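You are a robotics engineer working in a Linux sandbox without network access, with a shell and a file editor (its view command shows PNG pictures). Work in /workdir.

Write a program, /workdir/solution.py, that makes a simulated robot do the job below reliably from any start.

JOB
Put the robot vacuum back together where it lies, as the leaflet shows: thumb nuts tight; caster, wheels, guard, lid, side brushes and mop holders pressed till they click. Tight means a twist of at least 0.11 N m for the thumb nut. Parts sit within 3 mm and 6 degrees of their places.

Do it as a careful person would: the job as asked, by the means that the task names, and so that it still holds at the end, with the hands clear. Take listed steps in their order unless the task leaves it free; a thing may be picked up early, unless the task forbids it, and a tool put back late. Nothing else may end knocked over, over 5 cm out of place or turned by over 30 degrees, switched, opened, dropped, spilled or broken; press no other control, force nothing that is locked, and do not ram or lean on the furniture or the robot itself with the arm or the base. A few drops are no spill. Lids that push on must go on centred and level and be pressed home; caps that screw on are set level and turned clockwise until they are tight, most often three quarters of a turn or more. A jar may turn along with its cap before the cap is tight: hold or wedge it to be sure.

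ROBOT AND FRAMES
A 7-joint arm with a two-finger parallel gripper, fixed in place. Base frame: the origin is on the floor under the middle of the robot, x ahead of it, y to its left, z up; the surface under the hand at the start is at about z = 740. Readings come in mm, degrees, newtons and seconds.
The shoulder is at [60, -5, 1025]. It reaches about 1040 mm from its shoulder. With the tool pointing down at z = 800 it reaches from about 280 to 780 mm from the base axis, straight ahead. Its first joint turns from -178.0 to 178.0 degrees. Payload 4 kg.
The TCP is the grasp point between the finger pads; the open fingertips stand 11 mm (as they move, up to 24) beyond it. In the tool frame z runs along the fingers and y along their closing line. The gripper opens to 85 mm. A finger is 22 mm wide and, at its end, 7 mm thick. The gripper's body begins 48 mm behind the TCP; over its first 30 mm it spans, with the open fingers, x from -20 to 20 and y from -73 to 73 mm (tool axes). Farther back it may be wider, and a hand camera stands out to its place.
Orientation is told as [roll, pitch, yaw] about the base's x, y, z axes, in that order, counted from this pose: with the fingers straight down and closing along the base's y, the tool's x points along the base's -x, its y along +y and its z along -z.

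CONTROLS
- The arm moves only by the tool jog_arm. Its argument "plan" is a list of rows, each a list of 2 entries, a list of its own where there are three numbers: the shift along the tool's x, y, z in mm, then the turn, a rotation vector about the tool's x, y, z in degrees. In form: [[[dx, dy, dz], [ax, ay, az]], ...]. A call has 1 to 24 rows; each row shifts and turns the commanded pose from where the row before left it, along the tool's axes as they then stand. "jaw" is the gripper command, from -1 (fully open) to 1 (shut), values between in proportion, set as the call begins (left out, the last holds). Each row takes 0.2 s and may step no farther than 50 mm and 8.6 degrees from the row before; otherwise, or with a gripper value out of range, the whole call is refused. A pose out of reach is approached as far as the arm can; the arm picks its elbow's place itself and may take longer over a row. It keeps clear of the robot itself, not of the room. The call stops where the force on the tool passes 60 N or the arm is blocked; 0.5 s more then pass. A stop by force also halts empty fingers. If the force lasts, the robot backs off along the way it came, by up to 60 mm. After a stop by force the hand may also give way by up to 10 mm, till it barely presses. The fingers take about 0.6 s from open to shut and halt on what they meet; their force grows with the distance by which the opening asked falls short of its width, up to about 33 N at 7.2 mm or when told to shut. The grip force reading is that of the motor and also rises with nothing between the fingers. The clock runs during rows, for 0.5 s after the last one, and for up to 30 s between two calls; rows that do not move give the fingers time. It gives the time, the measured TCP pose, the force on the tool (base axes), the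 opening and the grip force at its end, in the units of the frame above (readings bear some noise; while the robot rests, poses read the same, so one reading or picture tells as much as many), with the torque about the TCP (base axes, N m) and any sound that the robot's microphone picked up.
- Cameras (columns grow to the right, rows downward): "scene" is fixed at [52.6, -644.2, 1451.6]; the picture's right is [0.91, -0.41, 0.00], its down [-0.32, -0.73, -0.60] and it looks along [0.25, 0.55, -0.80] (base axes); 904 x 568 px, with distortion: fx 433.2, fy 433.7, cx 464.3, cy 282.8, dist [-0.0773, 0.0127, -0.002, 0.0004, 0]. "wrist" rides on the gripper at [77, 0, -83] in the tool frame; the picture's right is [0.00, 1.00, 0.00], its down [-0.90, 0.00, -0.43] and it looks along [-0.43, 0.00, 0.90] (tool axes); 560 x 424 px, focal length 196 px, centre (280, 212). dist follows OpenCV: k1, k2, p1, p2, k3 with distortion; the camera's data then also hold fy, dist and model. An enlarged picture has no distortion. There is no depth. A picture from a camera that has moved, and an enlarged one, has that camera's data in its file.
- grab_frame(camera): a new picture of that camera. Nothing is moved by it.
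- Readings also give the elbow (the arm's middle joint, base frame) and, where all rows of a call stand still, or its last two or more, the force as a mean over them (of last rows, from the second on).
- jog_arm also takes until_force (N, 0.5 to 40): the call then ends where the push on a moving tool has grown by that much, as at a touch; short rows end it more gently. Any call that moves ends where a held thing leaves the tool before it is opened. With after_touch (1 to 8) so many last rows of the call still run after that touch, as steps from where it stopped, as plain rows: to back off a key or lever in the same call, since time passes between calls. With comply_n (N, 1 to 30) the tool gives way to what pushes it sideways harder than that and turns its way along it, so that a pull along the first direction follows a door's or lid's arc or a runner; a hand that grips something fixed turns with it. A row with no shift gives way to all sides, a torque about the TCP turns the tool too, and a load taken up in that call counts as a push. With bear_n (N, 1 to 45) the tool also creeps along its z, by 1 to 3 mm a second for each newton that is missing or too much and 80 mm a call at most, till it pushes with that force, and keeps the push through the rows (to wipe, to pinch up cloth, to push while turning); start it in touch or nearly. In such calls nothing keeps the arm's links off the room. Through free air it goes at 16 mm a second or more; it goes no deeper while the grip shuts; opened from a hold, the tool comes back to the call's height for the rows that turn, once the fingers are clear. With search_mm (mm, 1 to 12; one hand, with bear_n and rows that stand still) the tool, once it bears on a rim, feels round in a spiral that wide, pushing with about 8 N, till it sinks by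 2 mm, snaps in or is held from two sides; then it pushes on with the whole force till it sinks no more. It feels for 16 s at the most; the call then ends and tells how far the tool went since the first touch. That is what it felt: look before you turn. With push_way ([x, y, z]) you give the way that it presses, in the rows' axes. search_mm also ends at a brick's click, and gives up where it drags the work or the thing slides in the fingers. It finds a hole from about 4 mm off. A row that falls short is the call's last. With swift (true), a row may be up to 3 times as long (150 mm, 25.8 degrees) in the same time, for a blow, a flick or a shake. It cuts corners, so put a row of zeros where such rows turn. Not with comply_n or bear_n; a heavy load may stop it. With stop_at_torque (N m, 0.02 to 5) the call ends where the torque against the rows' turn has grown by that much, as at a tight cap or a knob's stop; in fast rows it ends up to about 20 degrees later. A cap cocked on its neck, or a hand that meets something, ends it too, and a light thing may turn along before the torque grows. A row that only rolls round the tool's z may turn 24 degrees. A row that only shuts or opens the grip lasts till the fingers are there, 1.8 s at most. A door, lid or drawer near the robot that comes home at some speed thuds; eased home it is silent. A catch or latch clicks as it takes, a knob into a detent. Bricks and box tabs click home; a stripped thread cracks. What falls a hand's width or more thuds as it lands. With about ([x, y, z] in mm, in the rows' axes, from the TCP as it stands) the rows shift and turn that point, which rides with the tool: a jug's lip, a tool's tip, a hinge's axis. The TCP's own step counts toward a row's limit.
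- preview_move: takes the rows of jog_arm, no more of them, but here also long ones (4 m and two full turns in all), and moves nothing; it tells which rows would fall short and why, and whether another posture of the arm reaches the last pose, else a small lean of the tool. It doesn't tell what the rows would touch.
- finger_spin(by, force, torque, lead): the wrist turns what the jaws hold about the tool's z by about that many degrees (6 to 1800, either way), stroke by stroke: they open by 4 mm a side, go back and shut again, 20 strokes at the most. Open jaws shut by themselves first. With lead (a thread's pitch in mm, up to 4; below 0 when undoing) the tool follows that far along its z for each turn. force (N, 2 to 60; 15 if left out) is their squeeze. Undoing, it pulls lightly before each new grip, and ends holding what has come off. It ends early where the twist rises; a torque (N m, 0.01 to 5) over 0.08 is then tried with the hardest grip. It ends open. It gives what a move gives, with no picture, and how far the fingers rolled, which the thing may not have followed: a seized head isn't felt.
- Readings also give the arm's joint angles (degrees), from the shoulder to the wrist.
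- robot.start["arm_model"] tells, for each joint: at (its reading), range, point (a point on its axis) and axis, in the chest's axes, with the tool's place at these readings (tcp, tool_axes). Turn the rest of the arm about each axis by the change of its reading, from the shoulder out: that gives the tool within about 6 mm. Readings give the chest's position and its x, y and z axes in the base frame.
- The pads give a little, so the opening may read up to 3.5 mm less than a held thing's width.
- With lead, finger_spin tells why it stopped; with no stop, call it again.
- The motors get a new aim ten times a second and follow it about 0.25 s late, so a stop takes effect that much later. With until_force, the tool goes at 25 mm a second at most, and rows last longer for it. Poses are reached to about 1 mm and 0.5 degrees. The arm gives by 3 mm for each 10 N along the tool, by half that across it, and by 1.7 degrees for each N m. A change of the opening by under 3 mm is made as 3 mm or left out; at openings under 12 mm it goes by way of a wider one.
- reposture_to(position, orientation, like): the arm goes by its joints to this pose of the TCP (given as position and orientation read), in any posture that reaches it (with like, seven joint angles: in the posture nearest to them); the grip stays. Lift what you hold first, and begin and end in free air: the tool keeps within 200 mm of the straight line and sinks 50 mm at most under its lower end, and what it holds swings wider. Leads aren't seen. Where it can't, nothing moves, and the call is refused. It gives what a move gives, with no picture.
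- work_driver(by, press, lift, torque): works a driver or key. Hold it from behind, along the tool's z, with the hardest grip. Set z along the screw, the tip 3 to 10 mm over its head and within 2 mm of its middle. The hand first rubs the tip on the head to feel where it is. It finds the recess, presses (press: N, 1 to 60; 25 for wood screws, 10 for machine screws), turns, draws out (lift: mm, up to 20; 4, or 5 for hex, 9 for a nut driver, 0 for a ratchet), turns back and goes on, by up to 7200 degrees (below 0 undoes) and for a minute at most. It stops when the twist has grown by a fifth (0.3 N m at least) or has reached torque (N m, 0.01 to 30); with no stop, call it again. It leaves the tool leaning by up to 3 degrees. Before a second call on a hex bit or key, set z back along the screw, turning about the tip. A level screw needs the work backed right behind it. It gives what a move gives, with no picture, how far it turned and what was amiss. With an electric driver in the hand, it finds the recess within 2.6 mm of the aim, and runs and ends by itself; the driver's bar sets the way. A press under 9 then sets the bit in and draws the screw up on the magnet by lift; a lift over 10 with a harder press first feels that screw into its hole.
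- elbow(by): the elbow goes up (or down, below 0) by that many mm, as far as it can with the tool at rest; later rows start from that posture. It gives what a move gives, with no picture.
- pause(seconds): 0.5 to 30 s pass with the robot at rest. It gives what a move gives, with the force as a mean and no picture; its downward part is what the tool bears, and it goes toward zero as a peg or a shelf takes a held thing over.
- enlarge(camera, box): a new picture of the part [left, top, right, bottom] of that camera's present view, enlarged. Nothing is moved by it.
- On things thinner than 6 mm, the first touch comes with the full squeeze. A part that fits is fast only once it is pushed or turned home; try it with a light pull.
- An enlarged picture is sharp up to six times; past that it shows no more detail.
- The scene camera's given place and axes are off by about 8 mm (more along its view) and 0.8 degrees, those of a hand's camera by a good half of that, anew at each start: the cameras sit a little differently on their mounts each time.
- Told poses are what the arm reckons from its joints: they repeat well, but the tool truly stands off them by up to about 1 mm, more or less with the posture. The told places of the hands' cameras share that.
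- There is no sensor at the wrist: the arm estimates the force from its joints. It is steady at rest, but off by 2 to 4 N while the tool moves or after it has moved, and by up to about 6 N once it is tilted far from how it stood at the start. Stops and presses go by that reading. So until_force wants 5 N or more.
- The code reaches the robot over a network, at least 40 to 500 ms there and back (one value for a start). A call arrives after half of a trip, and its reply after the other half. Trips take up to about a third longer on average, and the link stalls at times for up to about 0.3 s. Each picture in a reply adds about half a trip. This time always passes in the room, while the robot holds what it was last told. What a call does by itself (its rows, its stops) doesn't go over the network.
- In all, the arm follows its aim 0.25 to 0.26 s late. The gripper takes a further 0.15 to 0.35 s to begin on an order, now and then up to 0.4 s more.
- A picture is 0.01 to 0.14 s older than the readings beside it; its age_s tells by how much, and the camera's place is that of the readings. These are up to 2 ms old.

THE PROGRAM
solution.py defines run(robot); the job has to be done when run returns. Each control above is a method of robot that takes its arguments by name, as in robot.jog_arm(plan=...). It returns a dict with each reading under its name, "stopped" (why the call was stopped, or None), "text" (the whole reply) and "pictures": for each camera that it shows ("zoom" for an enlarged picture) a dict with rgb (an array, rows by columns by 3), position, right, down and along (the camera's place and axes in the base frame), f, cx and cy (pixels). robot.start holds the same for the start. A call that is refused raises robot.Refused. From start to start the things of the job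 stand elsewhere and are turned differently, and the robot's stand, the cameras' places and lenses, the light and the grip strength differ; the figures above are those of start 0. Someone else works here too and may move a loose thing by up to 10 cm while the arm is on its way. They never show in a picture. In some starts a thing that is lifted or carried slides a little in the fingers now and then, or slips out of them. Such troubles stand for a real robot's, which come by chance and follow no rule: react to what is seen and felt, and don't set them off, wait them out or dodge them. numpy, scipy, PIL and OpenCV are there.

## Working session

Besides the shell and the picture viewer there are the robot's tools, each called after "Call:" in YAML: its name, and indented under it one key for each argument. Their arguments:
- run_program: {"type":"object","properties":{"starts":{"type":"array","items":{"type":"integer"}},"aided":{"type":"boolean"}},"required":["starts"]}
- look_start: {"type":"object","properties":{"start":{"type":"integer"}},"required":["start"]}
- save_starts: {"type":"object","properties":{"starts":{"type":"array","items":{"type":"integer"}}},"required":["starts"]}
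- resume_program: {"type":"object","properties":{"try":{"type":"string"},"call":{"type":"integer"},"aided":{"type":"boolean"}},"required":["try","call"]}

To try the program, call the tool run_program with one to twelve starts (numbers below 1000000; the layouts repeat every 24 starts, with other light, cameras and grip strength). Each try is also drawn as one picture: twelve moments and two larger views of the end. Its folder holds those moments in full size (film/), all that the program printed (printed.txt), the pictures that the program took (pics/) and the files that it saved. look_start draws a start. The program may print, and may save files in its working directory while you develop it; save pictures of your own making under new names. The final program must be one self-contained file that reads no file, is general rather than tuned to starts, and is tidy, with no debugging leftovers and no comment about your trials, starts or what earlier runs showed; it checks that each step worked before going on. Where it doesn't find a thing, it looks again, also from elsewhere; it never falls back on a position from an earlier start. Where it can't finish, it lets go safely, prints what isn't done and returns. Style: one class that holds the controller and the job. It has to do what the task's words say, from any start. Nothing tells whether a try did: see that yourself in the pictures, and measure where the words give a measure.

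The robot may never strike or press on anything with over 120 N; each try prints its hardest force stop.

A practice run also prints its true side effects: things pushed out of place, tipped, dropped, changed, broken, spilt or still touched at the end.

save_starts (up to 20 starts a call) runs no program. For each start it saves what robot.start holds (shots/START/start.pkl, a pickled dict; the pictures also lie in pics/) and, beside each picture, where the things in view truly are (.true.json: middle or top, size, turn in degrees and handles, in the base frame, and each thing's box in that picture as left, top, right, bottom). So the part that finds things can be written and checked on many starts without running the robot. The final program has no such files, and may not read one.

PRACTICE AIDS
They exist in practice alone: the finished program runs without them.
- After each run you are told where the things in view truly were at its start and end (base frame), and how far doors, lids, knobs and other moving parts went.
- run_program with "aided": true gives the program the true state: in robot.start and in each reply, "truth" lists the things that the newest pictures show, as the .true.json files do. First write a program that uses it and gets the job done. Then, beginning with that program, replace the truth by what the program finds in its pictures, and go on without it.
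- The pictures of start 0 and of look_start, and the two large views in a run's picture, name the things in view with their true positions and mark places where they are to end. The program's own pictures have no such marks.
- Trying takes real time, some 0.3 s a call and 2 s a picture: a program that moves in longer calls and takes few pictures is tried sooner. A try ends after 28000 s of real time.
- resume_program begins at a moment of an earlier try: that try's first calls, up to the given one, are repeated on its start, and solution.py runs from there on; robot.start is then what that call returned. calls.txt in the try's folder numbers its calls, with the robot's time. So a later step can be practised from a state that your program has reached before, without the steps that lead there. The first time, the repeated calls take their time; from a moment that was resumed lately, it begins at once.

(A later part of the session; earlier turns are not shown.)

```bash
cd /workdir; ls runs/002_start0 runs/002_start0/pics; cut -c1-700 runs/002_start0/printed.txt | head -70; cat runs/002_start0/calls.txt | cut -c1-150
```

```text
runs/002_start0:
calls.txt
film
film.png
pics
printed.txt
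solution.py

runs/002_start0/pics:
000_scene.json
000_scene.png
000_wrist.json
000_wrist.png
002_wrist.json
002_wrist.png
003_zoom.json
003_zoom.png
004_zoom.json
004_zoom.png
005_zoom.json
005_zoom.png
007_wrist.json
007_wrist.png
008_zoom.json
008_zoom.png
011_wrist.json
011_wrist.png
012_zoom.json
012_zoom.png
/workdir/runs/002_start0 ['.link', 'solution.py', 'printed.txt', 'pics'] True 3.13.15 (main, Aug  5 2026, 12:25:43) [GCC 15.3.0]
dict_keys(['stopped', 'text', 'time', 'position', 'orientation', 'ft_force', 'moment', 'grip_width', 'finger_force', 'joint angles', 'elbow', 'chest position', 'chest axes', 'truth', 'pictures', 'arm_model'])
[{'name': 'robot vacuum', 'centre': [430.0, -80.0, 780.0], 'size': [330.0, 330.0, 80.0], 'yaw': -90.0, 'tilt': 0, 'foot_top_z': [740.0, 820.0]}, {'name': 'battery pack', 'centre': [507.0, 142.0, 755.0], 'size': [76.0, 38.0, 30.0], 'yaw': -31.0, 'tilt': 0, 'foot_top_z': [740.0, 770.0]}, {'name': 'battery cover', 'centre': [446.0, 338.0, 747.0], 'size': [126.0, 50.0, 15.0], 'yaw': -84.0, 'tilt': 0, 'foot_top_z': [740.0, 755.0]}, {'name': 'brush roller', 'centre': [266.0, 226.0, 754.0], 'size': [164.0, 28.0, 28.0], 'yaw': -103.0, 'tilt': 0, 'foot_top_z': [740.0, 767.0]}, {'name': 'water cartridge', 'centre': [392.0, -608.0, 756.0], 'size': [70.0, 26.0, 32.0], 'yaw': -56.0, 'tilt': 0, 'foot_top_
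[ 560.  -80. 1020.] time: 1.4 | position: [560.0, -79.8, 1020.9] | orientation: [0.1, -24.9, -0.2] | ft_force: [-0.1, -0.7, -0.1] | moment: [0.02, -0.12, 0.13] | grip_width: 85.1 | finger_force: 0.0 | joint angles: [7.6, 13.1, 24.7, 102.9, -17.8, 42.2, -154.0] | elbow: [158.0, 6.9, 1433.8] | joints allow a turn about the tool's z of: [60.0, -360.0] | chest position: [0.1, 0.1, 1024.6] | chest axes: [[1.0, 0.0, 0.0], [0.0, 1.0, 0.0], [0.0, 0.0, 1.0]] []
taken dict_keys(['stopped', 'text', 'taken', 'truth', 'pictures'])
2.00 times; it has an f, cx and cy of its own {'position': array([ 455.5,  -78.7, 1063.2]), 'right': array([0.0039, 1.    , 0.0014]), 'down': array([ 0.6379, -0.0036,  0.7701]), 'along': array([ 0.7701, -0.002 , -0.6379]), 'f': 391.5, 'cx': 280.0, 'cy': 304.0, 'age_s': 0.041, 'rgb': (424, 560, 3)}
1.00 times; it has an f, cx and cy of its own {'position': array([ 455.5,  -78.8, 1063.2]), 'right': array([0.0039, 1.    , 0.0016]), 'down': array([ 0.637 , -0.0037,  0.7709]), 'along': array([ 0.7709, -0.0019, -0.637 ]), 'f': 195.8, 'cx': 280.0, 'cy': 212.0, 'age_s': 0.021, 'rgb': (424, 560, 3)}
2.22 times; it has an f, cx and cy of its own
[600. -80. 980.] time: 2.7 | position: [599.5, -80.3, 979.6] | orientation: [-0.1, -35.0, 0.0] | ft_force: [0.2, -1.3, -1.3] | moment: [0.02, 0.0, 0.28] | grip_width: 85.1 | finger_force: 0.1 | joint angles: [-0.6, 17.1, 15.2, 111.5, -35.7, 21.2, -136.2] | elbow: [185.1, -7.1, 1426.1] | joints allow a turn about the tool's z of: [60.0, -360.0] | chest position: [0.1, 0.1, 1024.6] | chest axes: [[1.0, 0.0, 0.0], [0.0, 1.0, 0.0], [0.0, 0.0, 1.0]] []
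[ 500.  -80. 1000.] time: 5.1 | position: [500.0, -79.7, 1000.2] | orientation: [0.0, 24.6, 0.4] | ft_force: [0.5, -0.1, -0.6] | moment: [0.07, 0.03, -0.19] | grip_width: 85.1 | finger_force: 0.1 | joint angles: [7.7, 41.5, 33.0, 64.0, -12.1, 102.9, -157.3] | elbow: [340.1, 31.9, 1338.1] | joints allow a turn about the tool's z of: [40.0, -360.0] | chest position: [0.1, 0.1, 1024.6] | chest axes: [[1.0, 0.0, 0.0], [0.0, 1.0, 0.0], [0.0, 0.0, 1.0]] []
taken
{'stopped': None, 'text': 'would fall short: row 2 (row 2: joint 6 at its end (1 is at the shoulder); short by 682.0 mm and 0.0 degrees; no clear posture reaches the last pose from here)', 'would fall short': 'row 2 (row 2: joint 6 at its end (1 is at the shoulder); short by 682.0 mm and 0.0 degrees; no clear posture reaches the last pose from here)', 'truth': [{'name': 'robot vacuum', 'centre': [430.0, -80.0, 780.0], 'size': [330.0, 330.0, 80.0], 'yaw': -90.0, 'tilt': 0, 'foot_top_z': [740.0, 820.0]}, {'name': 'battery pack', 'centre': [507.0, 142.0, 755.0], 'size': [76.0, 38.0, 30.0], 'yaw': -31.0, 'tilt': 0, 'foot_top_z': [740.0, 770.0]}, {'name': 'battery cover', 'centre': [446.0, 338.0,
1 1.4 s jog_arm
2 1.4 s grab_frame
3 1.5 s enlarge
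4 1.6 s enlarge
5 1.7 s enlarge
6 2.7 s jog_arm
7 2.8 s grab_frame
8 2.8 s enlarge
9 5.1 s jog_arm
10 5.1 s grab_frame
11 5.2 s enlarge
12 5.3 s preview_move
```

View /workdir/runs/002_start0/pics/003_zoom.png

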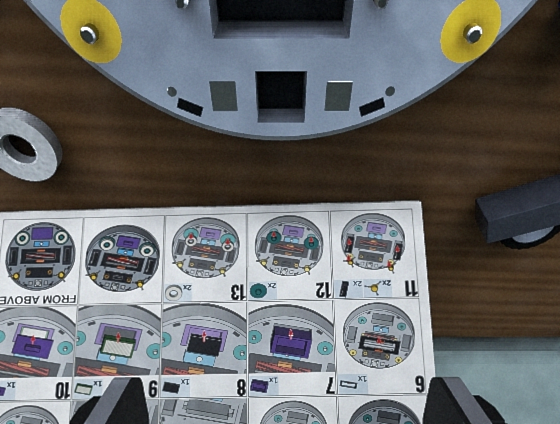

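View /workdir/runs/002_start0/pics/005_zoom.png

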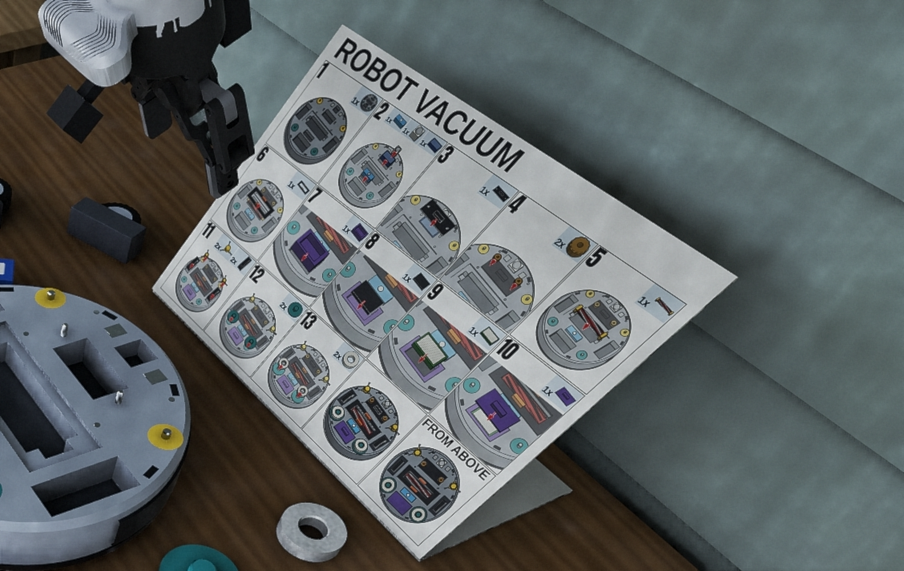

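View /workdir/runs/002_start0/film.png

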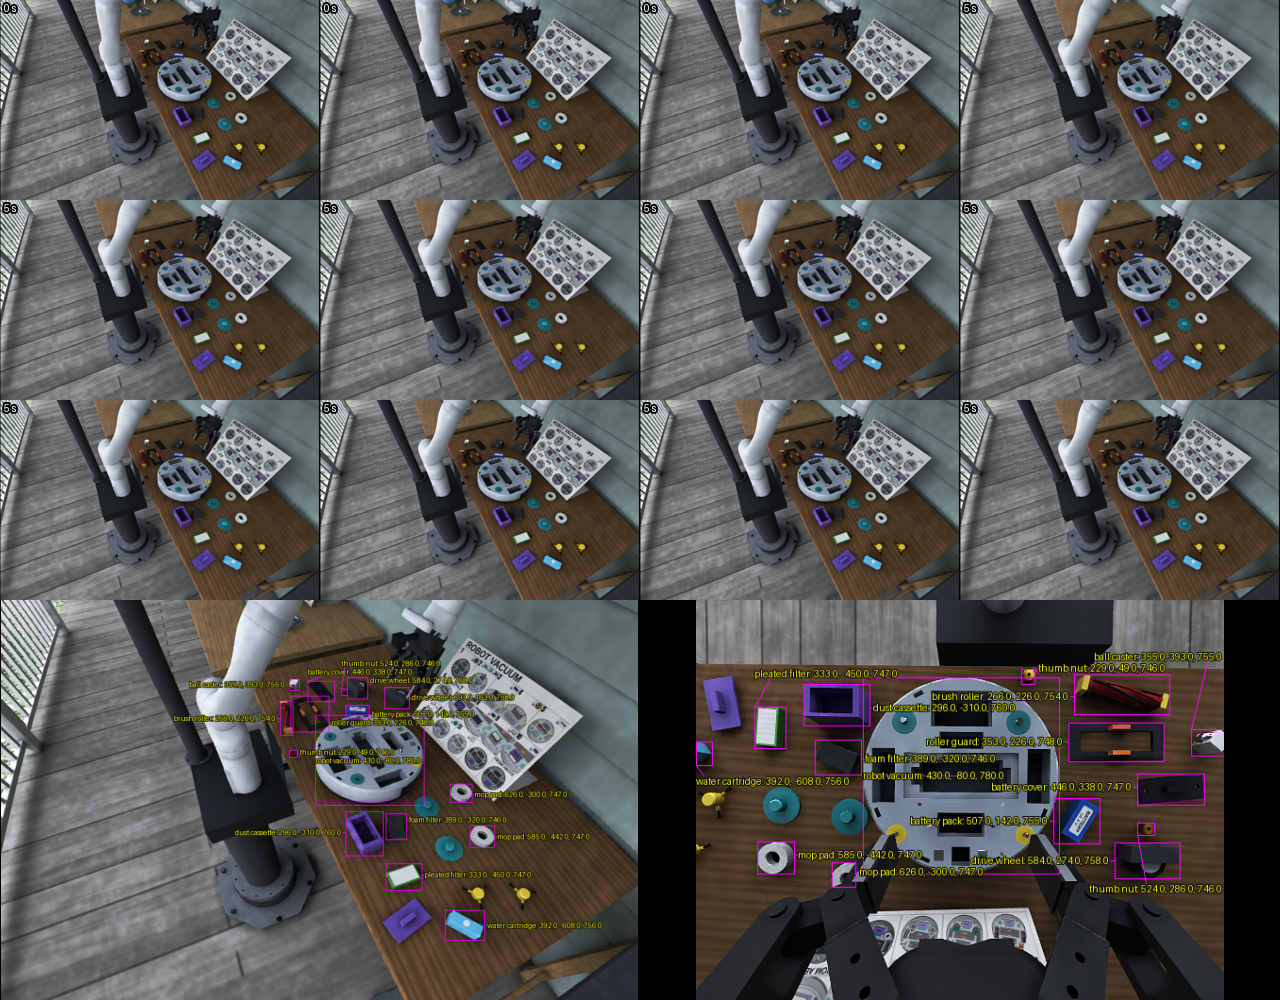

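```bash
cd /workdir; cat > dev/base.py <<'E'
import numpy as np, os, sys, time, pickle
from scipy.spatial.transform import Rotation as Rot
from PIL import Image
R0=np.diag([-1.,1,-1])
def ori(r): return Rot.from_euler('xyz',r['orientation'],degrees=True).as_matrix()@R0
def RR(roll,pitch,yaw): return Rot.from_euler('xyz',[roll,pitch,yaw],degrees=True).as_matrix()@R0
def RY(yaw,pitch=0): return Rot.from_euler('z',yaw,degrees=True).as_matrix()@Rot.from_euler('y',pitch,degrees=True).as_matrix()@R0
def proj(c,P):
    d=np.asarray(P,float)-c['position']; z=d@c['along']
    return np.stack([c['cx']+c['f']*(d@c['right'])/z,c['cy']+c['f']*(d@c['down'])/z],-1)
class C:
    def __init__(s,robot):
        s.r=robot; s.last=robot.start
    def go(s,p,R,**k):
        p=np.array(p,float)
        s.p=np.array(s.last['position']); s.R=ori(s.last)
        rv=Rot.from_matrix(s.R.T@R).as_rotvec()
        n=int(max(1,np.ceil(np.linalg.norm(p-s.p)/45),np.ceil(np.degrees(np.linalg.norm(rv))/8)))
        rows=[];Rc=s.R
        for i in range(n):
            rows.append([list(Rc.T@(p-s.p)/n),list(np.degrees(rv)/n)]); Rc=Rc@Rot.from_rotvec(rv/n).as_matrix()
        for i in range(0,n,24):
            s.last=s.r.jog_arm(plan=rows[i:i+24],**k)
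        s.show()
    def show(s):
        l=s.last; print(l['time'],l['position'],l['orientation'],'F',l['ft_force'],l['moment'],'g',l['grip_width'],l['finger_force'],l['joint angles'],l['stopped'])
    def cam(s):
        p=np.array(s.last['position']); R=ori(s.last)
        return dict(position=p+R@[77,0,-83],right=R@[0,1,0],down=R@[-.9028,0,-.43],along=R@[-.43,0,.9028],f=195.8,cx=280,cy=212)
    def zoom(s,P,k):
        u,v=proj(s.cam(),P); w,h=280/k,212/k
        u=np.clip(u,w,560-w); v=np.clip(v,h,424-h)
        return s.r.enlarge(camera='wrist',box=[int(u-w),int(v-h),int(u+w),int(v+h)])['pictures']['zoom']
E
cat > solution.py <<'E'
import sys; sys.path.insert(0,'/workdir/dev')
from base import *
def run(robot):
    c=C(robot)
    c.go([560,-80,1100],RR(0,-35,0))
    r=robot.grab_frame(camera='wrist')
    for v in (90,140,190,240):
      for u in (180,245,310,375):
        r=robot.enlarge(camera='wrist',box=[u-47,v-35,u+47,v+35])
E
```

```text
(no output)
```

Call:
run_program:
  starts: [0]

```text
start 0: the program ran to its end; ended at 3 s after 18 calls; force stops 0; side effects: none; picture: runs/004_start0/film.png
truly, at the start (base frame, mm): robot vacuum middle [430.0, -80.0, 780.0], turned -90.0 degrees; battery pack middle [507.0, 142.0, 755.0], turned -31.0 degrees; battery cover middle [446.0, 338.0, 747.0], turned -84.0 degrees; brush roller middle [266.0, 226.0, 754.0], turned -103.0 degrees; water cartridge middle [392.0, -608.0, 756.0], turned -56.0 degrees; dust cassette middle [296.0, -310.0, 760.0], turned -91.0 degrees; foam filter middle [389.0, -320.0, 746.0], turned 67.0 degrees; pleated filter middle [333.0, -450.0, 747.0], turned -5.0 degrees; mop pad middle [626.0, -300.0, 747.0], turned -157.0 degrees; mop pad middle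 [585.0, -442.0, 747.0], turned 56.0 degrees; thumb nut middle [229.0, 49.0, 746.0], turned -86.0 degrees; thumb nut middle [524.0, 286.0, 746.0], turned 52.0 degrees; ball caster middle [355.0, 393.0, 755.0], turned -130.0 degrees; drive wheel middle [697.0, 163.0, 758.0], turned 22.0 degrees; drive wheel middle [584.0, 274.0, 758.0], turned 0.0 degrees; roller guard middle [353.0, 226.0, 748.0], turned -89.0 degrees
truly, at the end (base frame, mm): robot vacuum middle [430.0, -80.0, 780.0], turned -90.0 degrees; battery pack middle [507.0, 142.0, 755.0], turned -31.0 degrees; battery cover middle [446.0, 338.0, 747.0], turned -84.0 degrees; brush roller middle [266.0, 226.0, 754.0], turned -103.0 degrees; water cartridge middle [392.0, -608.0, 756.0], turned -56.0 degrees; dust cassette middle [296.0, -310.0, 760.0], turned -91.0 degrees; foam filter middle [389.0, -320.0, 746.0], turned 67.0 degrees; pleated filter middle [333.0, -450.0, 747.0], turned -5.0 degrees; mop pad middle [626.0, -300.0, 747.0], turned -157.0 degrees; mop pad middle [585.0, -442.0, 747.0], turned 56.0 degrees; thumb nut middle [229.0, 49.0, 746.0], turned -86.0 degrees; thumb nut middle [524.0, 286.0, 746.0], turned 52.0 degrees; ball caster middle [355.0, 393.0, 755.0], turned -130.0 degrees; drive wheel middle [697.0, 163.0, 758.0], turned 22.0 degrees; drive wheel middle [584.0, 274.0, 758.0], turned 0.0 degrees; roller guard middle [353.0, 226.0, 748.0], turned -89.0 degrees
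1.7 [559.8, -79.8, 1100.0] [0.0, -34.8, 0.3] F [0.8, -0.3, -2.2] [0.02, -0.2, 0.2] g 85.1 0.0 [8.0, 4.0, 24.1, 103.1, -16.4, 40.6, -154.9] None
```

```bash
cd /workdir; cat > dev/mont.py <<'E'
import sys,glob
from PIL import Image,ImageDraw
def mont(files,cols,out,scale=1.0,rot=0,label=True):
    ims=[Image.open(f).convert('RGB').rotate(rot,expand=True) for f in files]
    w,h=int(ims[0].width*scale),int(ims[0].height*scale)
    W=Image.new('RGB',(w*cols,h*((len(ims)+cols-1)//cols)))
    for i,(im,f) in enumerate(zip(ims,files)):
        k=min(w/im.width,h/im.height); im=im.resize((int(im.width*k),int(im.height*k)),Image.LANCZOS)
        if label: ImageDraw.Draw(im).text((3,3),f.split('/')[-1][:-4],fill=(255,255,0))
        W.paste(im,((i%cols)*w,(i//cols)*h))
    W.save(out)
if __name__=='__main__':
    mont(sys.argv[4:],int(sys.argv[1]),'/tmp/m.png',float(sys.argv[2]),int(sys.argv[3]))
E
python3 - <<'E'
import json,glob,numpy as np
from PIL import Image
W=Image.new('RGB',(560*6,424*6))
for f in sorted(glob.glob('runs/004_start0/pics/*zoom.json')):
    j=json.load(open(f)); k=j['f']/195.8
    im=Image.open(f[:-4]+'png')
    im=im.resize((int(im.width*6/k),int(im.height*6/k)))
    W.paste(im,(int(280*6-j['cx']*6/k),int(212*6-j['cy']*6/k)))
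W=W.crop(W.getbbox()).rotate(180); W.save('/tmp/m.png'); print(W.size)
E
```

```text
(1735, 1327)
```

View /tmp/m.png

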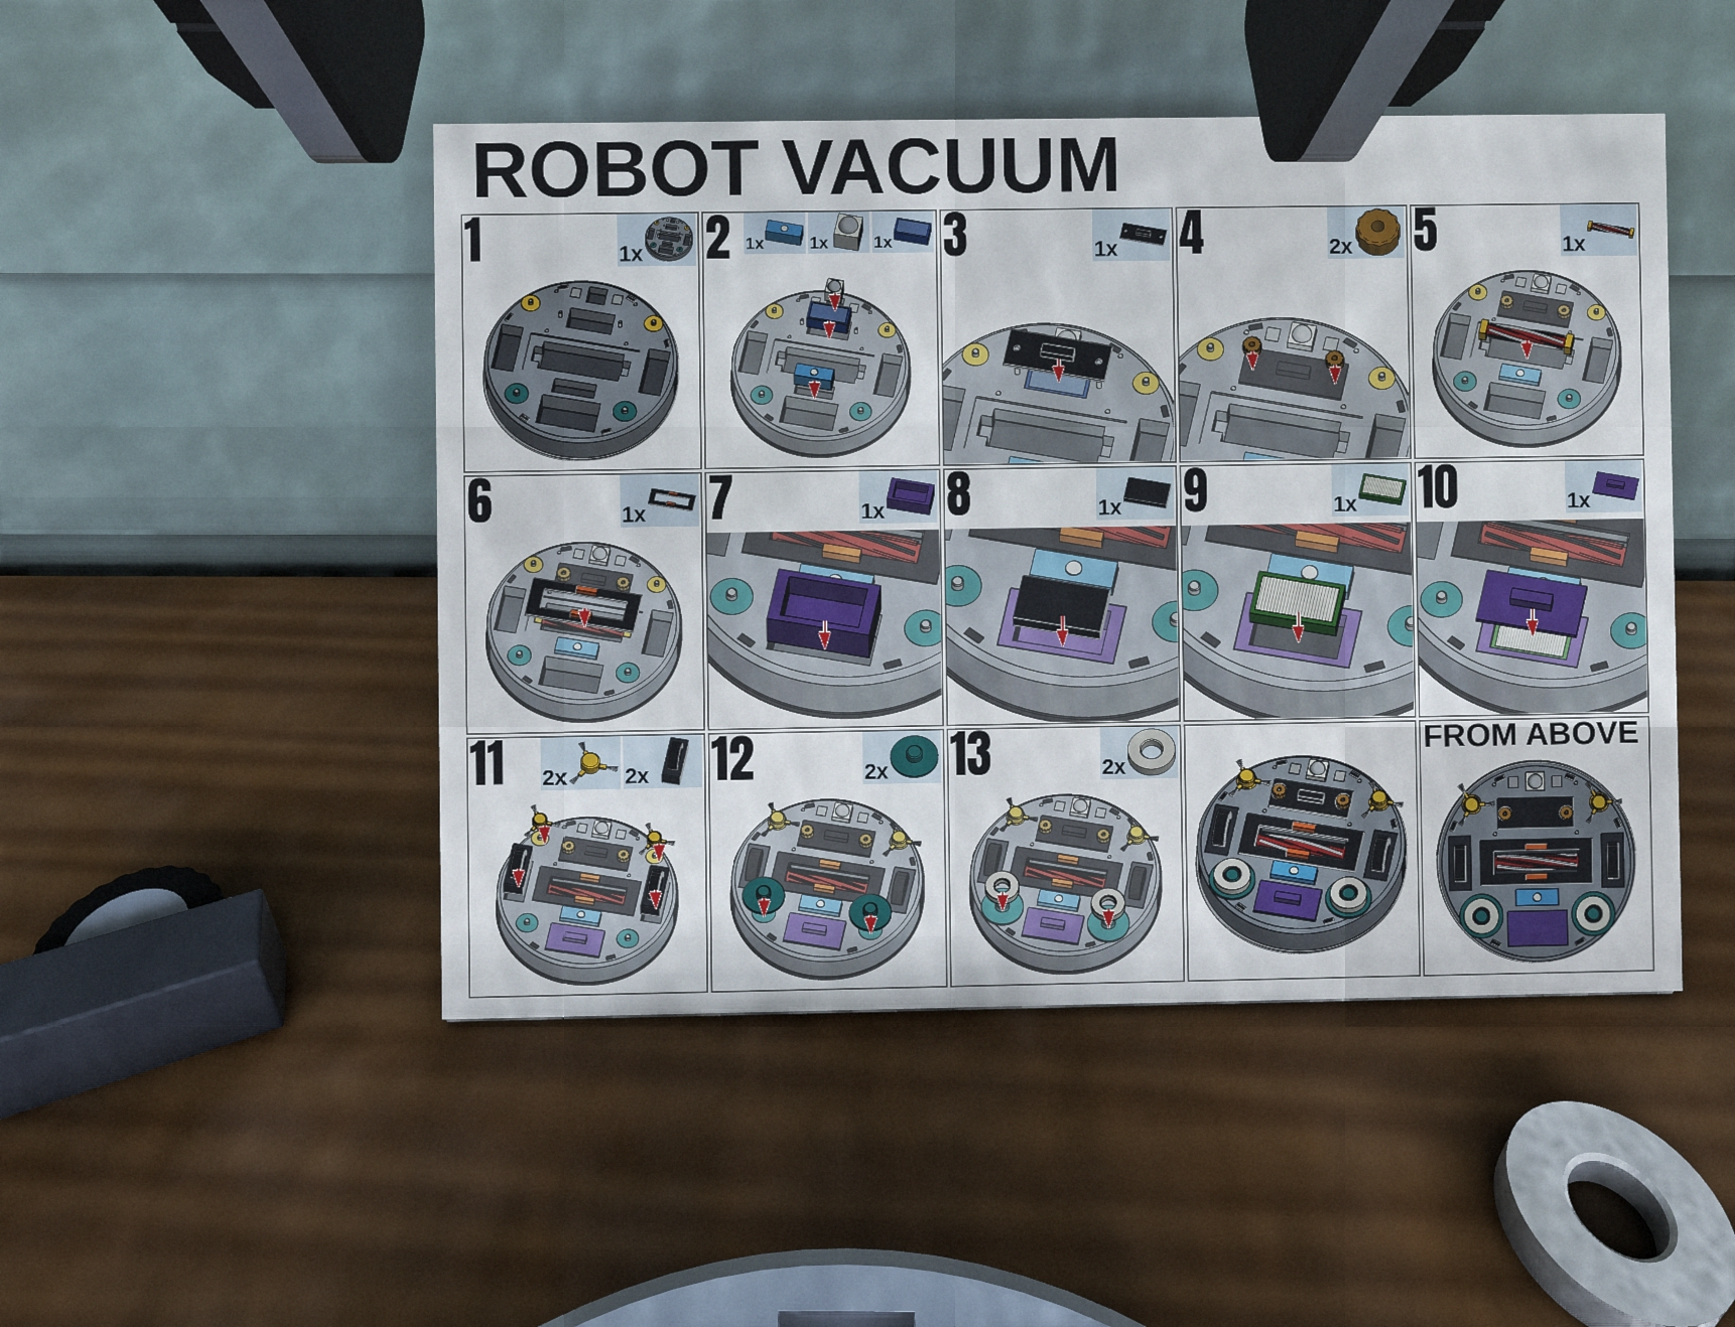

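```bash
cd /workdir; cat >> dev/base.py <<'E'
def aim(P,dist,yaw,tilt,up=0):
    """tool pose whose camera sees P from dist, ray tilted by tilt from the vertical toward yaw; P sits up degrees above the picture centre"""
    R=RY(yaw,25.5-tilt-up)
    t=np.radians(tilt); y=np.radians(yaw)
    d=np.array([np.sin(t)*np.cos(y),np.sin(t)*np.sin(y),-np.cos(t)])
    cam=np.array(P,float)-dist*d
    return cam-R@[77,0,-83],R
E
cat > solution.py <<'E'
import sys; sys.path.insert(0,'/workdir/dev')
from base import *
def run(robot):
    c=C(robot); t0=time.time()
    c.go([620,-80,1040],RR(0,-35,0))
    for P in ([668,-130,775],[668,-190,775],[668,-70,775],[668,-10,775],[668,50,775]):
        c.zoom(P,6)
    V=np.array([430,-80,815.])
    for yaw,tilt in ((0,0),(60,0),(-60,0),(-120,0),(-170,0),(-90,25),(0,25),(80,25)):
        p,R=aim(V,290,yaw,tilt,15)
        c.go(p,R)
        c.zoom(V,1.5)
        if tilt==0 and yaw in (0,-120) or tilt>0:
          for dx,dy in ((-75,-75),(-75,75),(75,-75),(75,75)):
            c.zoom(V+[dx,dy,0],3.2)
    print(time.time()-t0)
E
```

```text
(no output)
```

Call:
run_program:
  starts: [0]
  aided: true

```text
start 0: the program ran to its end; ended at 21 s after 42 calls; force stops 0; side effects: none; picture: runs/005_start0/film.png
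truly, at the start (base frame, mm): robot vacuum middle [430.0, -80.0, 780.0], turned -90.0 degrees; battery pack middle [507.0, 142.0, 755.0], turned -31.0 degrees; battery cover middle [446.0, 338.0, 747.0], turned -84.0 degrees; brush roller middle [266.0, 226.0, 754.0], turned -103.0 degrees; water cartridge middle [392.0, -608.0, 756.0], turned -56.0 degrees; dust cassette middle [296.0, -310.0, 760.0], turned -91.0 degrees; foam filter middle [389.0, -320.0, 746.0], turned 67.0 degrees; pleated filter middle [333.0, -450.0, 747.0], turned -5.0 degrees; mop pad middle [626.0, -300.0, 747.0], turned -157.0 degrees; mop pad middle [585.0, -442.0, 747.0], turned 56.0 degrees; thumb nut middle [229.0, 49.0, 746.0], turned -86.0 degrees; thumb nut middle [524.0, 286.0, 746.0], turned 52.0 degrees; ball caster middle [355.0, 393.0, 755.0], turned -130.0 degrees; drive wheel middle [697.0, 163.0, 758.0], turned 22.0 degrees; drive wheel middle [584.0, 274.0, 758.0], turned 0.0 degrees; roller guard middle [353.0, 226.0, 748.0], turned -89.0 degrees
truly, at the end (base frame, mm): robot vacuum middle [430.0, -80.0, 780.0], turned -90.0 degrees; battery pack middle [507.0, 142.0, 755.0], turned -31.0 degrees; battery cover middle [446.0, 338.0, 747.0], turned -84.0 degrees; brush roller middle [266.0, 226.0, 754.0], turned -103.0 degrees; water cartridge middle [392.0, -608.0, 756.0], turned -56.0 degrees; dust cassette middle [296.0, -310.0, 760.0], turned -91.0 degrees; foam filter middle [389.0, -320.0, 746.0], turned 67.0 degrees; pleated filter middle [333.0, -450.0, 747.0], turned -5.0 degrees; mop pad middle [626.0, -300.0, 747.0], turned -157.0 degrees; mop pad middle [585.0, -442.0, 747.0], turned 56.0 degrees; thumb nut middle [229.0, 49.0, 746.0], turned -86.0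 degrees; thumb nut middle [524.0, 286.0, 746.0], turned 52.0 degrees; ball caster middle [355.0, 393.0, 755.0], turned -130.0 degrees; drive wheel middle [697.0, 163.0, 758.0], turned 22.0 degrees; drive wheel middle [584.0, 274.0, 758.0], turned 0.0 degrees; roller guard middle [353.0, 226.0, 748.0], turned -89.0 degrees
1.8 [620.2, -79.9, 1039.7] [-0.1, -34.9, 0.3] F [-0.1, -0.7, 0.0] [0.06, -0.09, 0.3] g 85.1 0.0 [7.7, 15.4, 25.1, 101.8, -28.2, 32.9, -145.5] None
3.9 [489.8, -79.7, 1009.4] [0.0, 10.2, -0.1] F [0.2, 0.5, -0.3] [-0.01, 0.05, -0.13] g 85.1 0.1 [10.0, 28.3, 31.6, 80.2, -11.0, 85.1, -158.6] None
6.6 [461.1, -26.9, 1009.6] [0.3, 10.5, 60.2] F [0.1, 0.4, -1.3] [-0.09, -0.07, 0.0] g 85.1 0.0 [16.4, 19.1, 19.1, 91.9, 3.0, 75.2, -118.9] None
10.5 [459.7, -132.9, 1009.8] [-0.1, 10.4, -60.5] F [-1.0, -0.3, -0.8] [-0.05, -0.07, 0.01] g 85.1 0.0 [21.4, 45.9, 88.1, 86.6, -45.0, 101.4, -175.5] None
11.7 [438.8, -133.7, 1007.9] [0.3, 10.5, -79.4] F [0.0, 0.2, -1.4] [0.09, 0.02, 0.07] g 85.1 0.0 [19.6, 60.7, 111.5, 93.2, -57.4, 117.5, -175.0] None
12.9 [437.8, -133.2, 1008.2] [0.3, 10.6, -79.9] F [0.5, 1.8, -0.9] [-0.11, 0.02, 0.07] g 85.1 0.2 [19.6, 60.6, 111.6, 93.3, -57.3, 117.6, -175.3] None
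13.7 [434.9, -123.8, 1008.0] [0.4, 7.3, -80.7] F [-0.6, -0.4, -0.5] [-0.06, -0.26, 0.03] g 85.1 0.1 [22.9, 62.9, 116.5, 96.2, -57.8, 117.5, -175.0] None
16.9 [403.4, -79.2, 1016.5] [-0.3, -14.2, 0.0] F [-0.2, -1.0, -1.2] [0.2, -0.21, 0.04] g 85.1 0.0 [55.5, 40.5, 118.6, 116.9, -48.5, 81.8, -105.7] None
20.1 [424.9, -107.8, 1017.7] [-0.2, -14.8, 80.0] F [-1.3, 1.4, -1.2] [-0.28, -0.15, 0.08] g 85.1 0.0 [23.1, 26.4, 74.8, 98.9, -36.4, 86.3, -41.2] None
14.28449296951294
```

```bash
cd /workdir; ls runs/005_start0/pics/*zoom.png | wc -l; python3 dev/mont.py 3 1 180 runs/005_start0/pics/00[2-6]_zoom.png; cp /tmp/m.png /tmp/m1.png;  python3 dev/mont.py 3 1 0 runs/005_start0/pics/0{08,09,10,11,12,34,35,36,37}_zoom.png
```

```text
33Traceback (most recent call last):
  File "/workdir/dev/mont.py", line 13, in <module>
    mont(sys.argv[4:],int(sys.argv[1]),'/tmp/m.png',float(sys.argv[2]),int(sys.argv[3]))
    ~~~~^^^^^^^^^^^^^^^^^^^^^^^^^^^^^^^^^^^^^^^^^^^^^^^^^^^^^^^^^^^^^^^^^^^^^^^^^^^^^^^^
  File "/workdir/dev/mont.py", line 4, in mont
    ims=[Image.open(f).convert('RGB').rotate(rot,expand=True) for f in files]
         ~~~~~~~~~~^^^
    fp = builtins.open(filename, "rb")
FileNotFoundError: [Errno 2] No such file or directory: 'runs/005_start0/pics/034_zoom.png'
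```

View /tmp/m1.png

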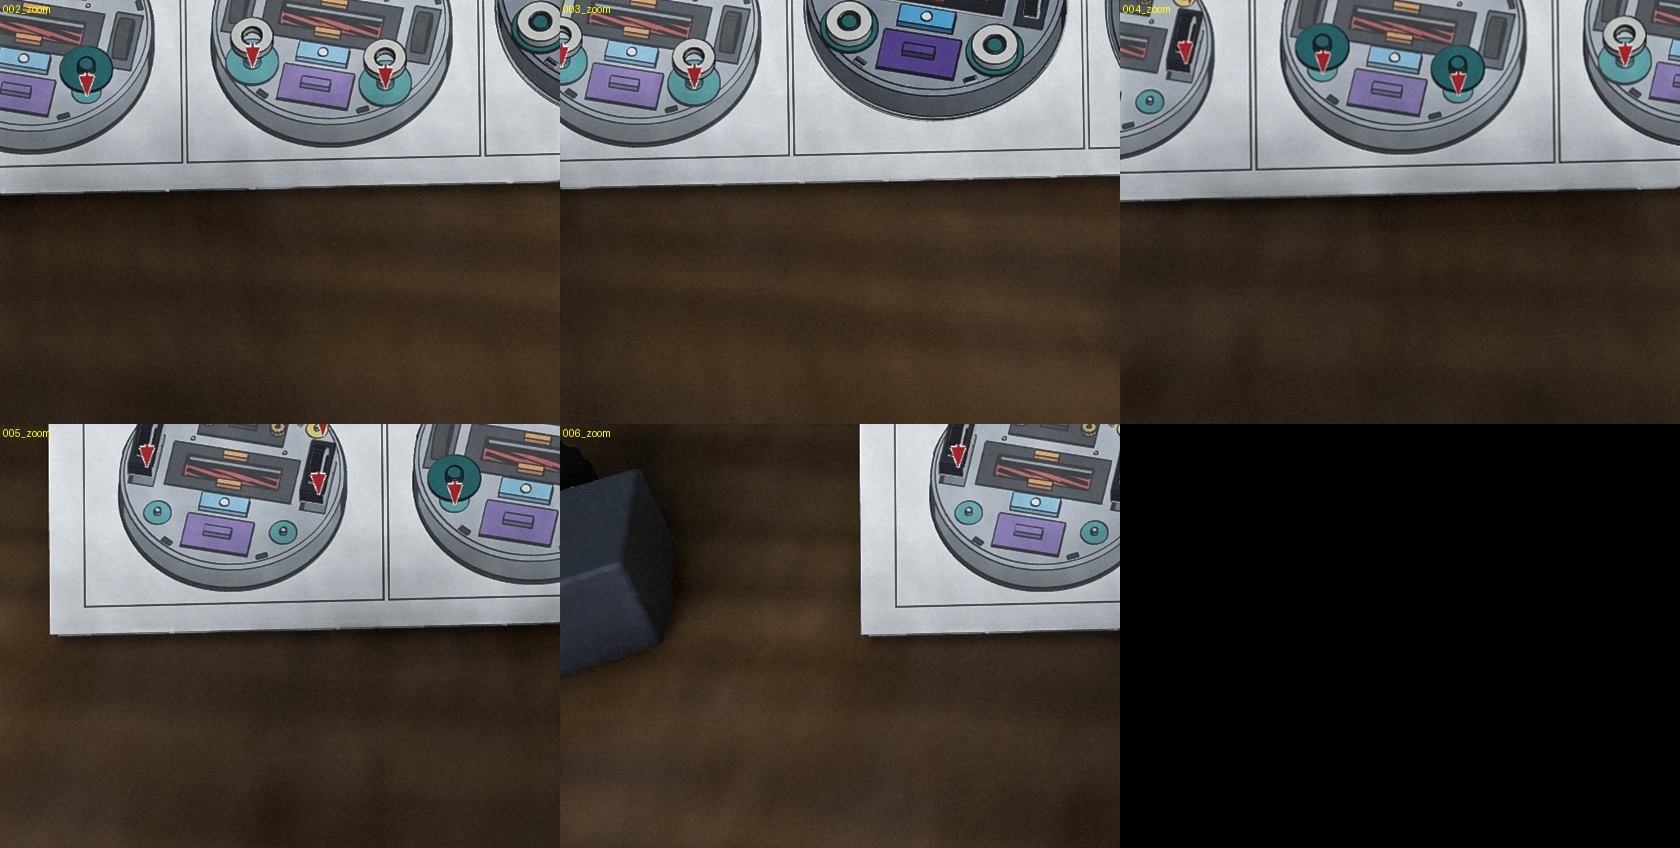

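```bash
cd /workdir; ls runs/005_start0/pics/*zoom.png | xargs -n1 basename | tr '\n' ' '; python3 dev/mont.py 3 1 0 runs/005_start0/pics/0{08,09,10,11,12,33,35,36,39}_zoom.png
```

```text
002_zoom.png 003_zoom.png 004_zoom.png 005_zoom.png 006_zoom.png 008_zoom.png 009_zoom.png 010_zoom.png 011_zoom.png 012_zoom.png 015_zoom.png 017_zoom.png 020_zoom.png 021_zoom.png 022_zoom.png 023_zoom.png 024_zoom.png 026_zoom.png 028_zoom.png 029_zoom.png 030_zoom.png 031_zoom.png 032_zoom.png 035_zoom.png 036_zoom.png 037_zoom.png 038_zoom.png 039_zoom.png 041_zoom.png 042_zoom.png 043_zoom.png 044_zoom.png 045_zoom.png Traceback (most recent call last):
  File "/workdir/dev/mont.py", line 13, in <module>
    mont(sys.argv[4:],int(sys.argv[1]),'/tmp/m.png',float(sys.argv[2]),int(sys.argv[3]))
    ~~~~^^^^^^^^^^^^^^^^^^^^^^^^^^^^^^^^^^^^^^^^^^^^^^^^^^^^^^^^^^^^^^^^^^^^^^^^^^^^^^^^
  File "/workdir/dev/mont.py", line 4, in mont
    ims=[Image.open(f).convert('RGB').rotate(rot,expand=True) for f in files]
         ~~~~~~~~~~^^^
    fp = builtins.open(filename, "rb")
FileNotFoundError: [Errno 2] No such file or directory: 'runs/005_start0/pics/033_zoom.png'
```

View /tmp/m.png

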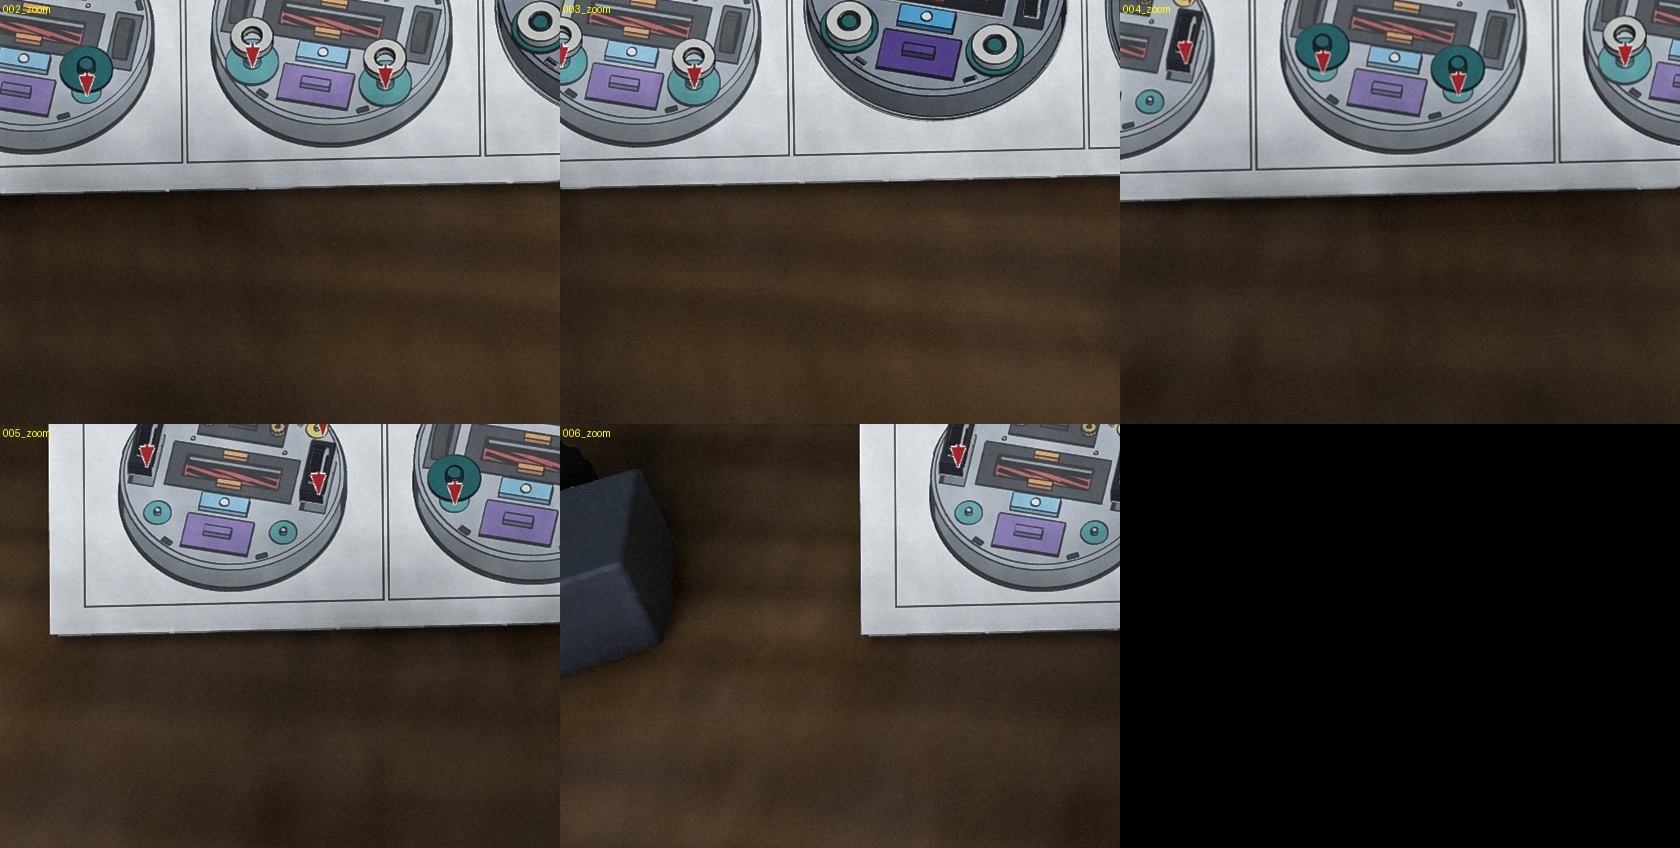

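```bash
cd /workdir; rm /tmp/m.png; python3 dev/mont.py 3 1 0 runs/005_start0/pics/0{08,09,10,11,12,35,36,39,45}_zoom.png
```

```text
(no output)
```

View /tmp/m.png

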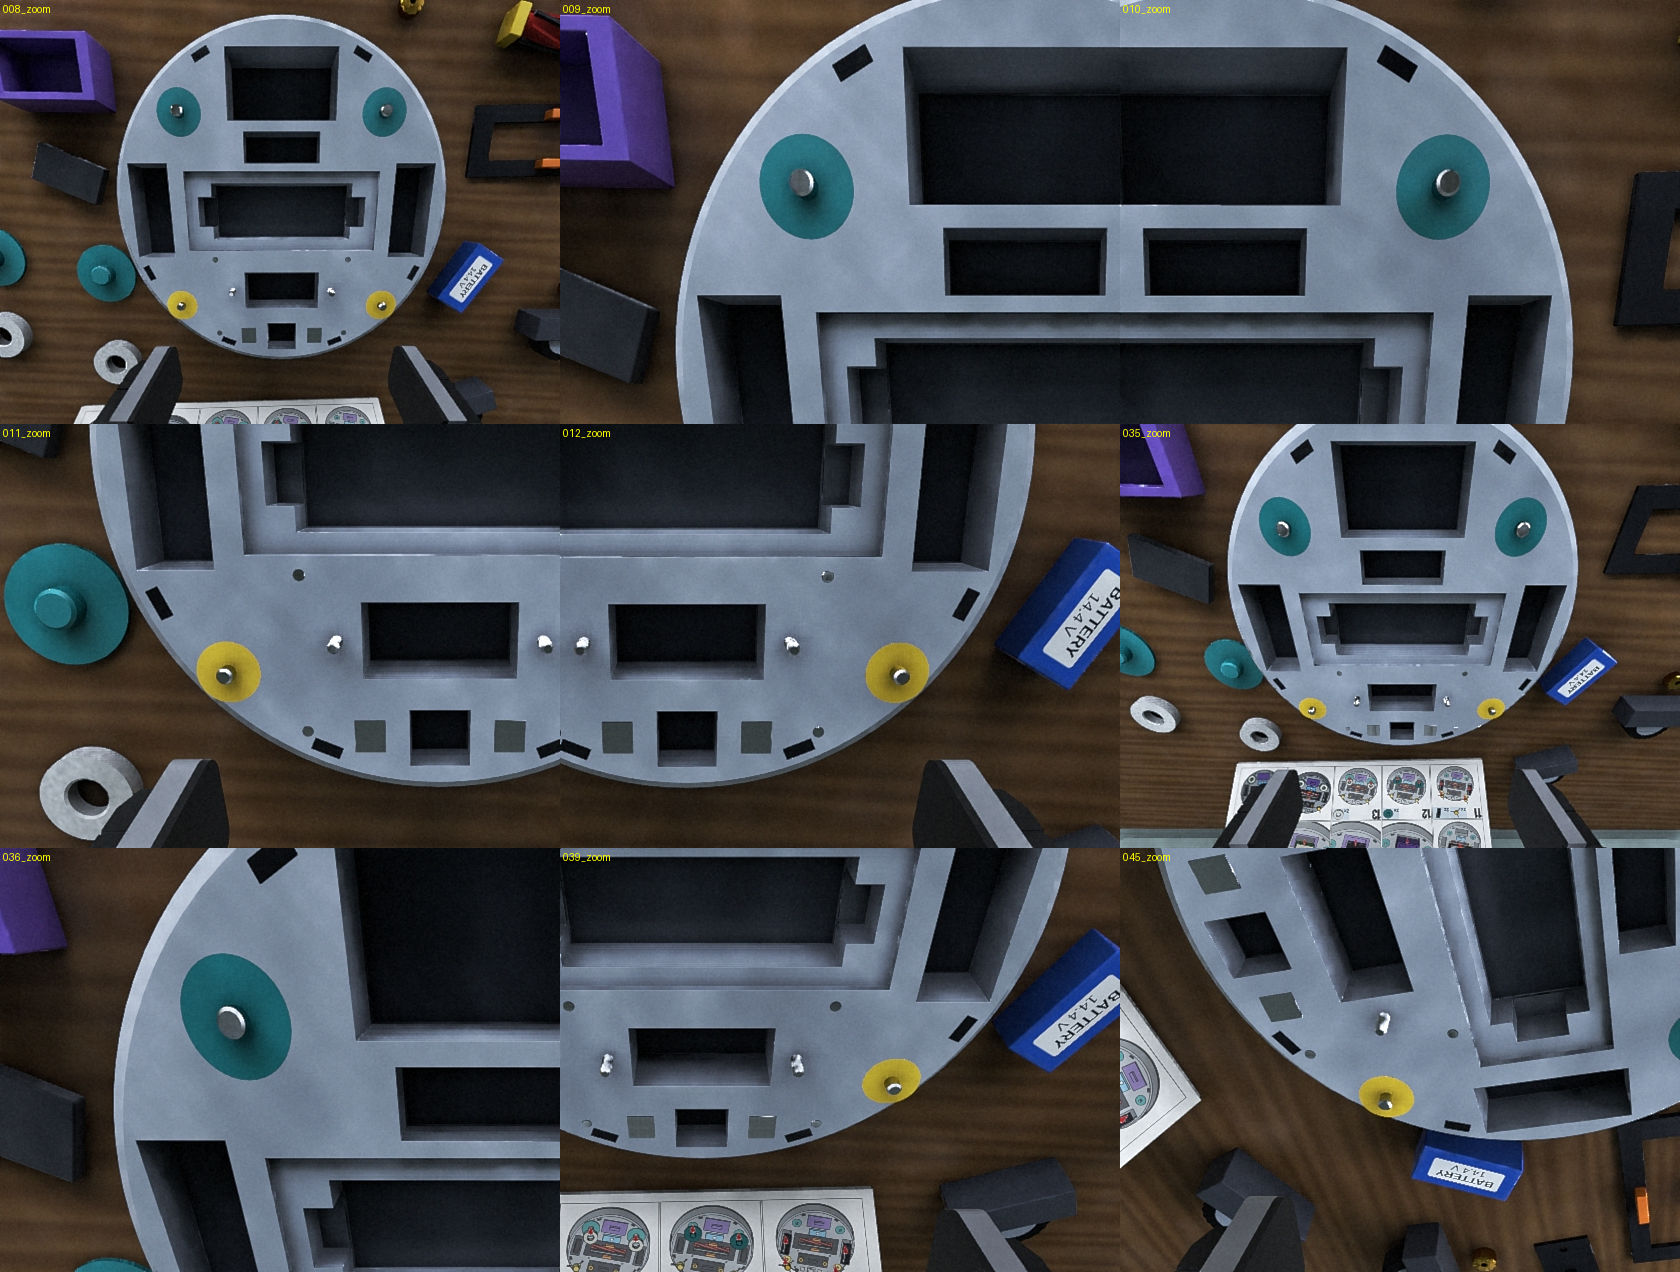

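```bash
cd /workdir; cat >> dev/base.py <<'E'
from scipy.optimize import least_squares
class Kin:
    def __init__(s,st):
        m=st['arm_model']; s.at=np.array(m['at']); s.pt=np.array(m['point'])+st['chest position']; s.ax=np.array(m['axis']); s.ax/=np.linalg.norm(s.ax,axis=1)[:,None]
        s.tcp=np.array(m['tcp'])+st['chest position']; s.R=np.array(m['tool_axes']).T; s.rng=np.array(m['range'])
    def fk(s,q):
        p=s.tcp.copy();R=s.R.copy()
        Q=Rot.from_rotvec(s.ax*np.radians(q-s.at)[:,None]).as_matrix()
        for i in range(6,-1,-1):
            p=Q[i]@(p-s.pt[i])+s.pt[i]; R=Q[i]@R
        return p,R
    def ik(s,p,R):
        az=np.degrees(np.arctan2(p[1],p[0]-60)); yaw=np.degrees(np.arctan2(-R[1,0],-R[0,0]))
        q0=np.array([az,35,0,85,0,60,np.clip((yaw-az)%360-180,-170,170)])
        def f(q):
            a,B=s.fk(q); return np.r_[a-p,300*Rot.from_matrix(B@R.T).as_rotvec(),0.05*q[2]]
        r=least_squares(f,q0,bounds=s.rng.T)
        return r.x,np.linalg.norm(r.fun[:6])
def eul(R): return [float(x) for x in Rot.from_matrix(R@R0).as_euler('xyz',degrees=True)]
def repo(c,p,R):
    if not hasattr(c,'k'): c.k=Kin(c.r.start)
    q,e=c.k.ik(np.array(p,float),R)
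    if e>1: print('unreachable',p,e); return False
    try: c.last=c.r.reposture_to(position=[float(x) for x in p],orientation=eul(R),like=[float(x) for x in q])
    except c.r.Refused as ex: print('refused',ex); return False
    c.show(); return True
E
cat > solution.py <<'E'
import sys; sys.path.insert(0,'/workdir/dev')
from base import *
def run(robot):
    c=C(robot); t0=time.time(); D={}
    V=np.array([430,-80,810.])
    def z(name,P,k): D.setdefault(name,[]).append((c.zoom(P,k),c.last['position'],c.last['orientation']))
    first=True
    for yaw,tilt in ((180,0),(130,25),(80,0),(30,25),(130,0),(180,20),(230,25),(280,0),(325,25),(230,0)):
        p,R=aim(V,290,yaw,tilt,15)
        if first: repo(c,p,R); first=False
        else: c.go(p,R)
        z('vac',V,1.5)
        for dx,dy in ((-75,-75),(-75,75),(75,-75),(75,75)): z('vac',V+[dx,dy,0],3.2)
    parts=dict(battery=(507,142,755,76),cover=(446,338,747,126),roller=(266,226,754,164),guard=(353,226,748,186),nut=(524,286,746,23),caster=(355,393,755,41),wheel=(584,274,758,88),
      cassette=(296,-310,760,98),foam=(389,-320,746,74),pleated=(333,-450,747,74),pad=(585,-442,747,58),cartridge=(392,-608,756,70),holder=(495,-425,747,74),brush=(475,-575,750,80),lid=(282,-555,750,100))
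    for n,(x,y,zz,s) in parts.items():
        P=np.array([x,y,zz]); az=np.degrees(np.arctan2(y,x-60))
        for yaw,tilt in ((180,0),(60,45),(180,45),(300,45)):
            p,R=aim(P,260,yaw+az,tilt,10)
            if repo(c,p,R): z(n,P,min(6,0.8*424*260/195.8/max(s,60)))
    pickle.dump(D,open('survey.pkl','wb'))
    print(time.time()-t0)
E
```

```text
(no output)
```

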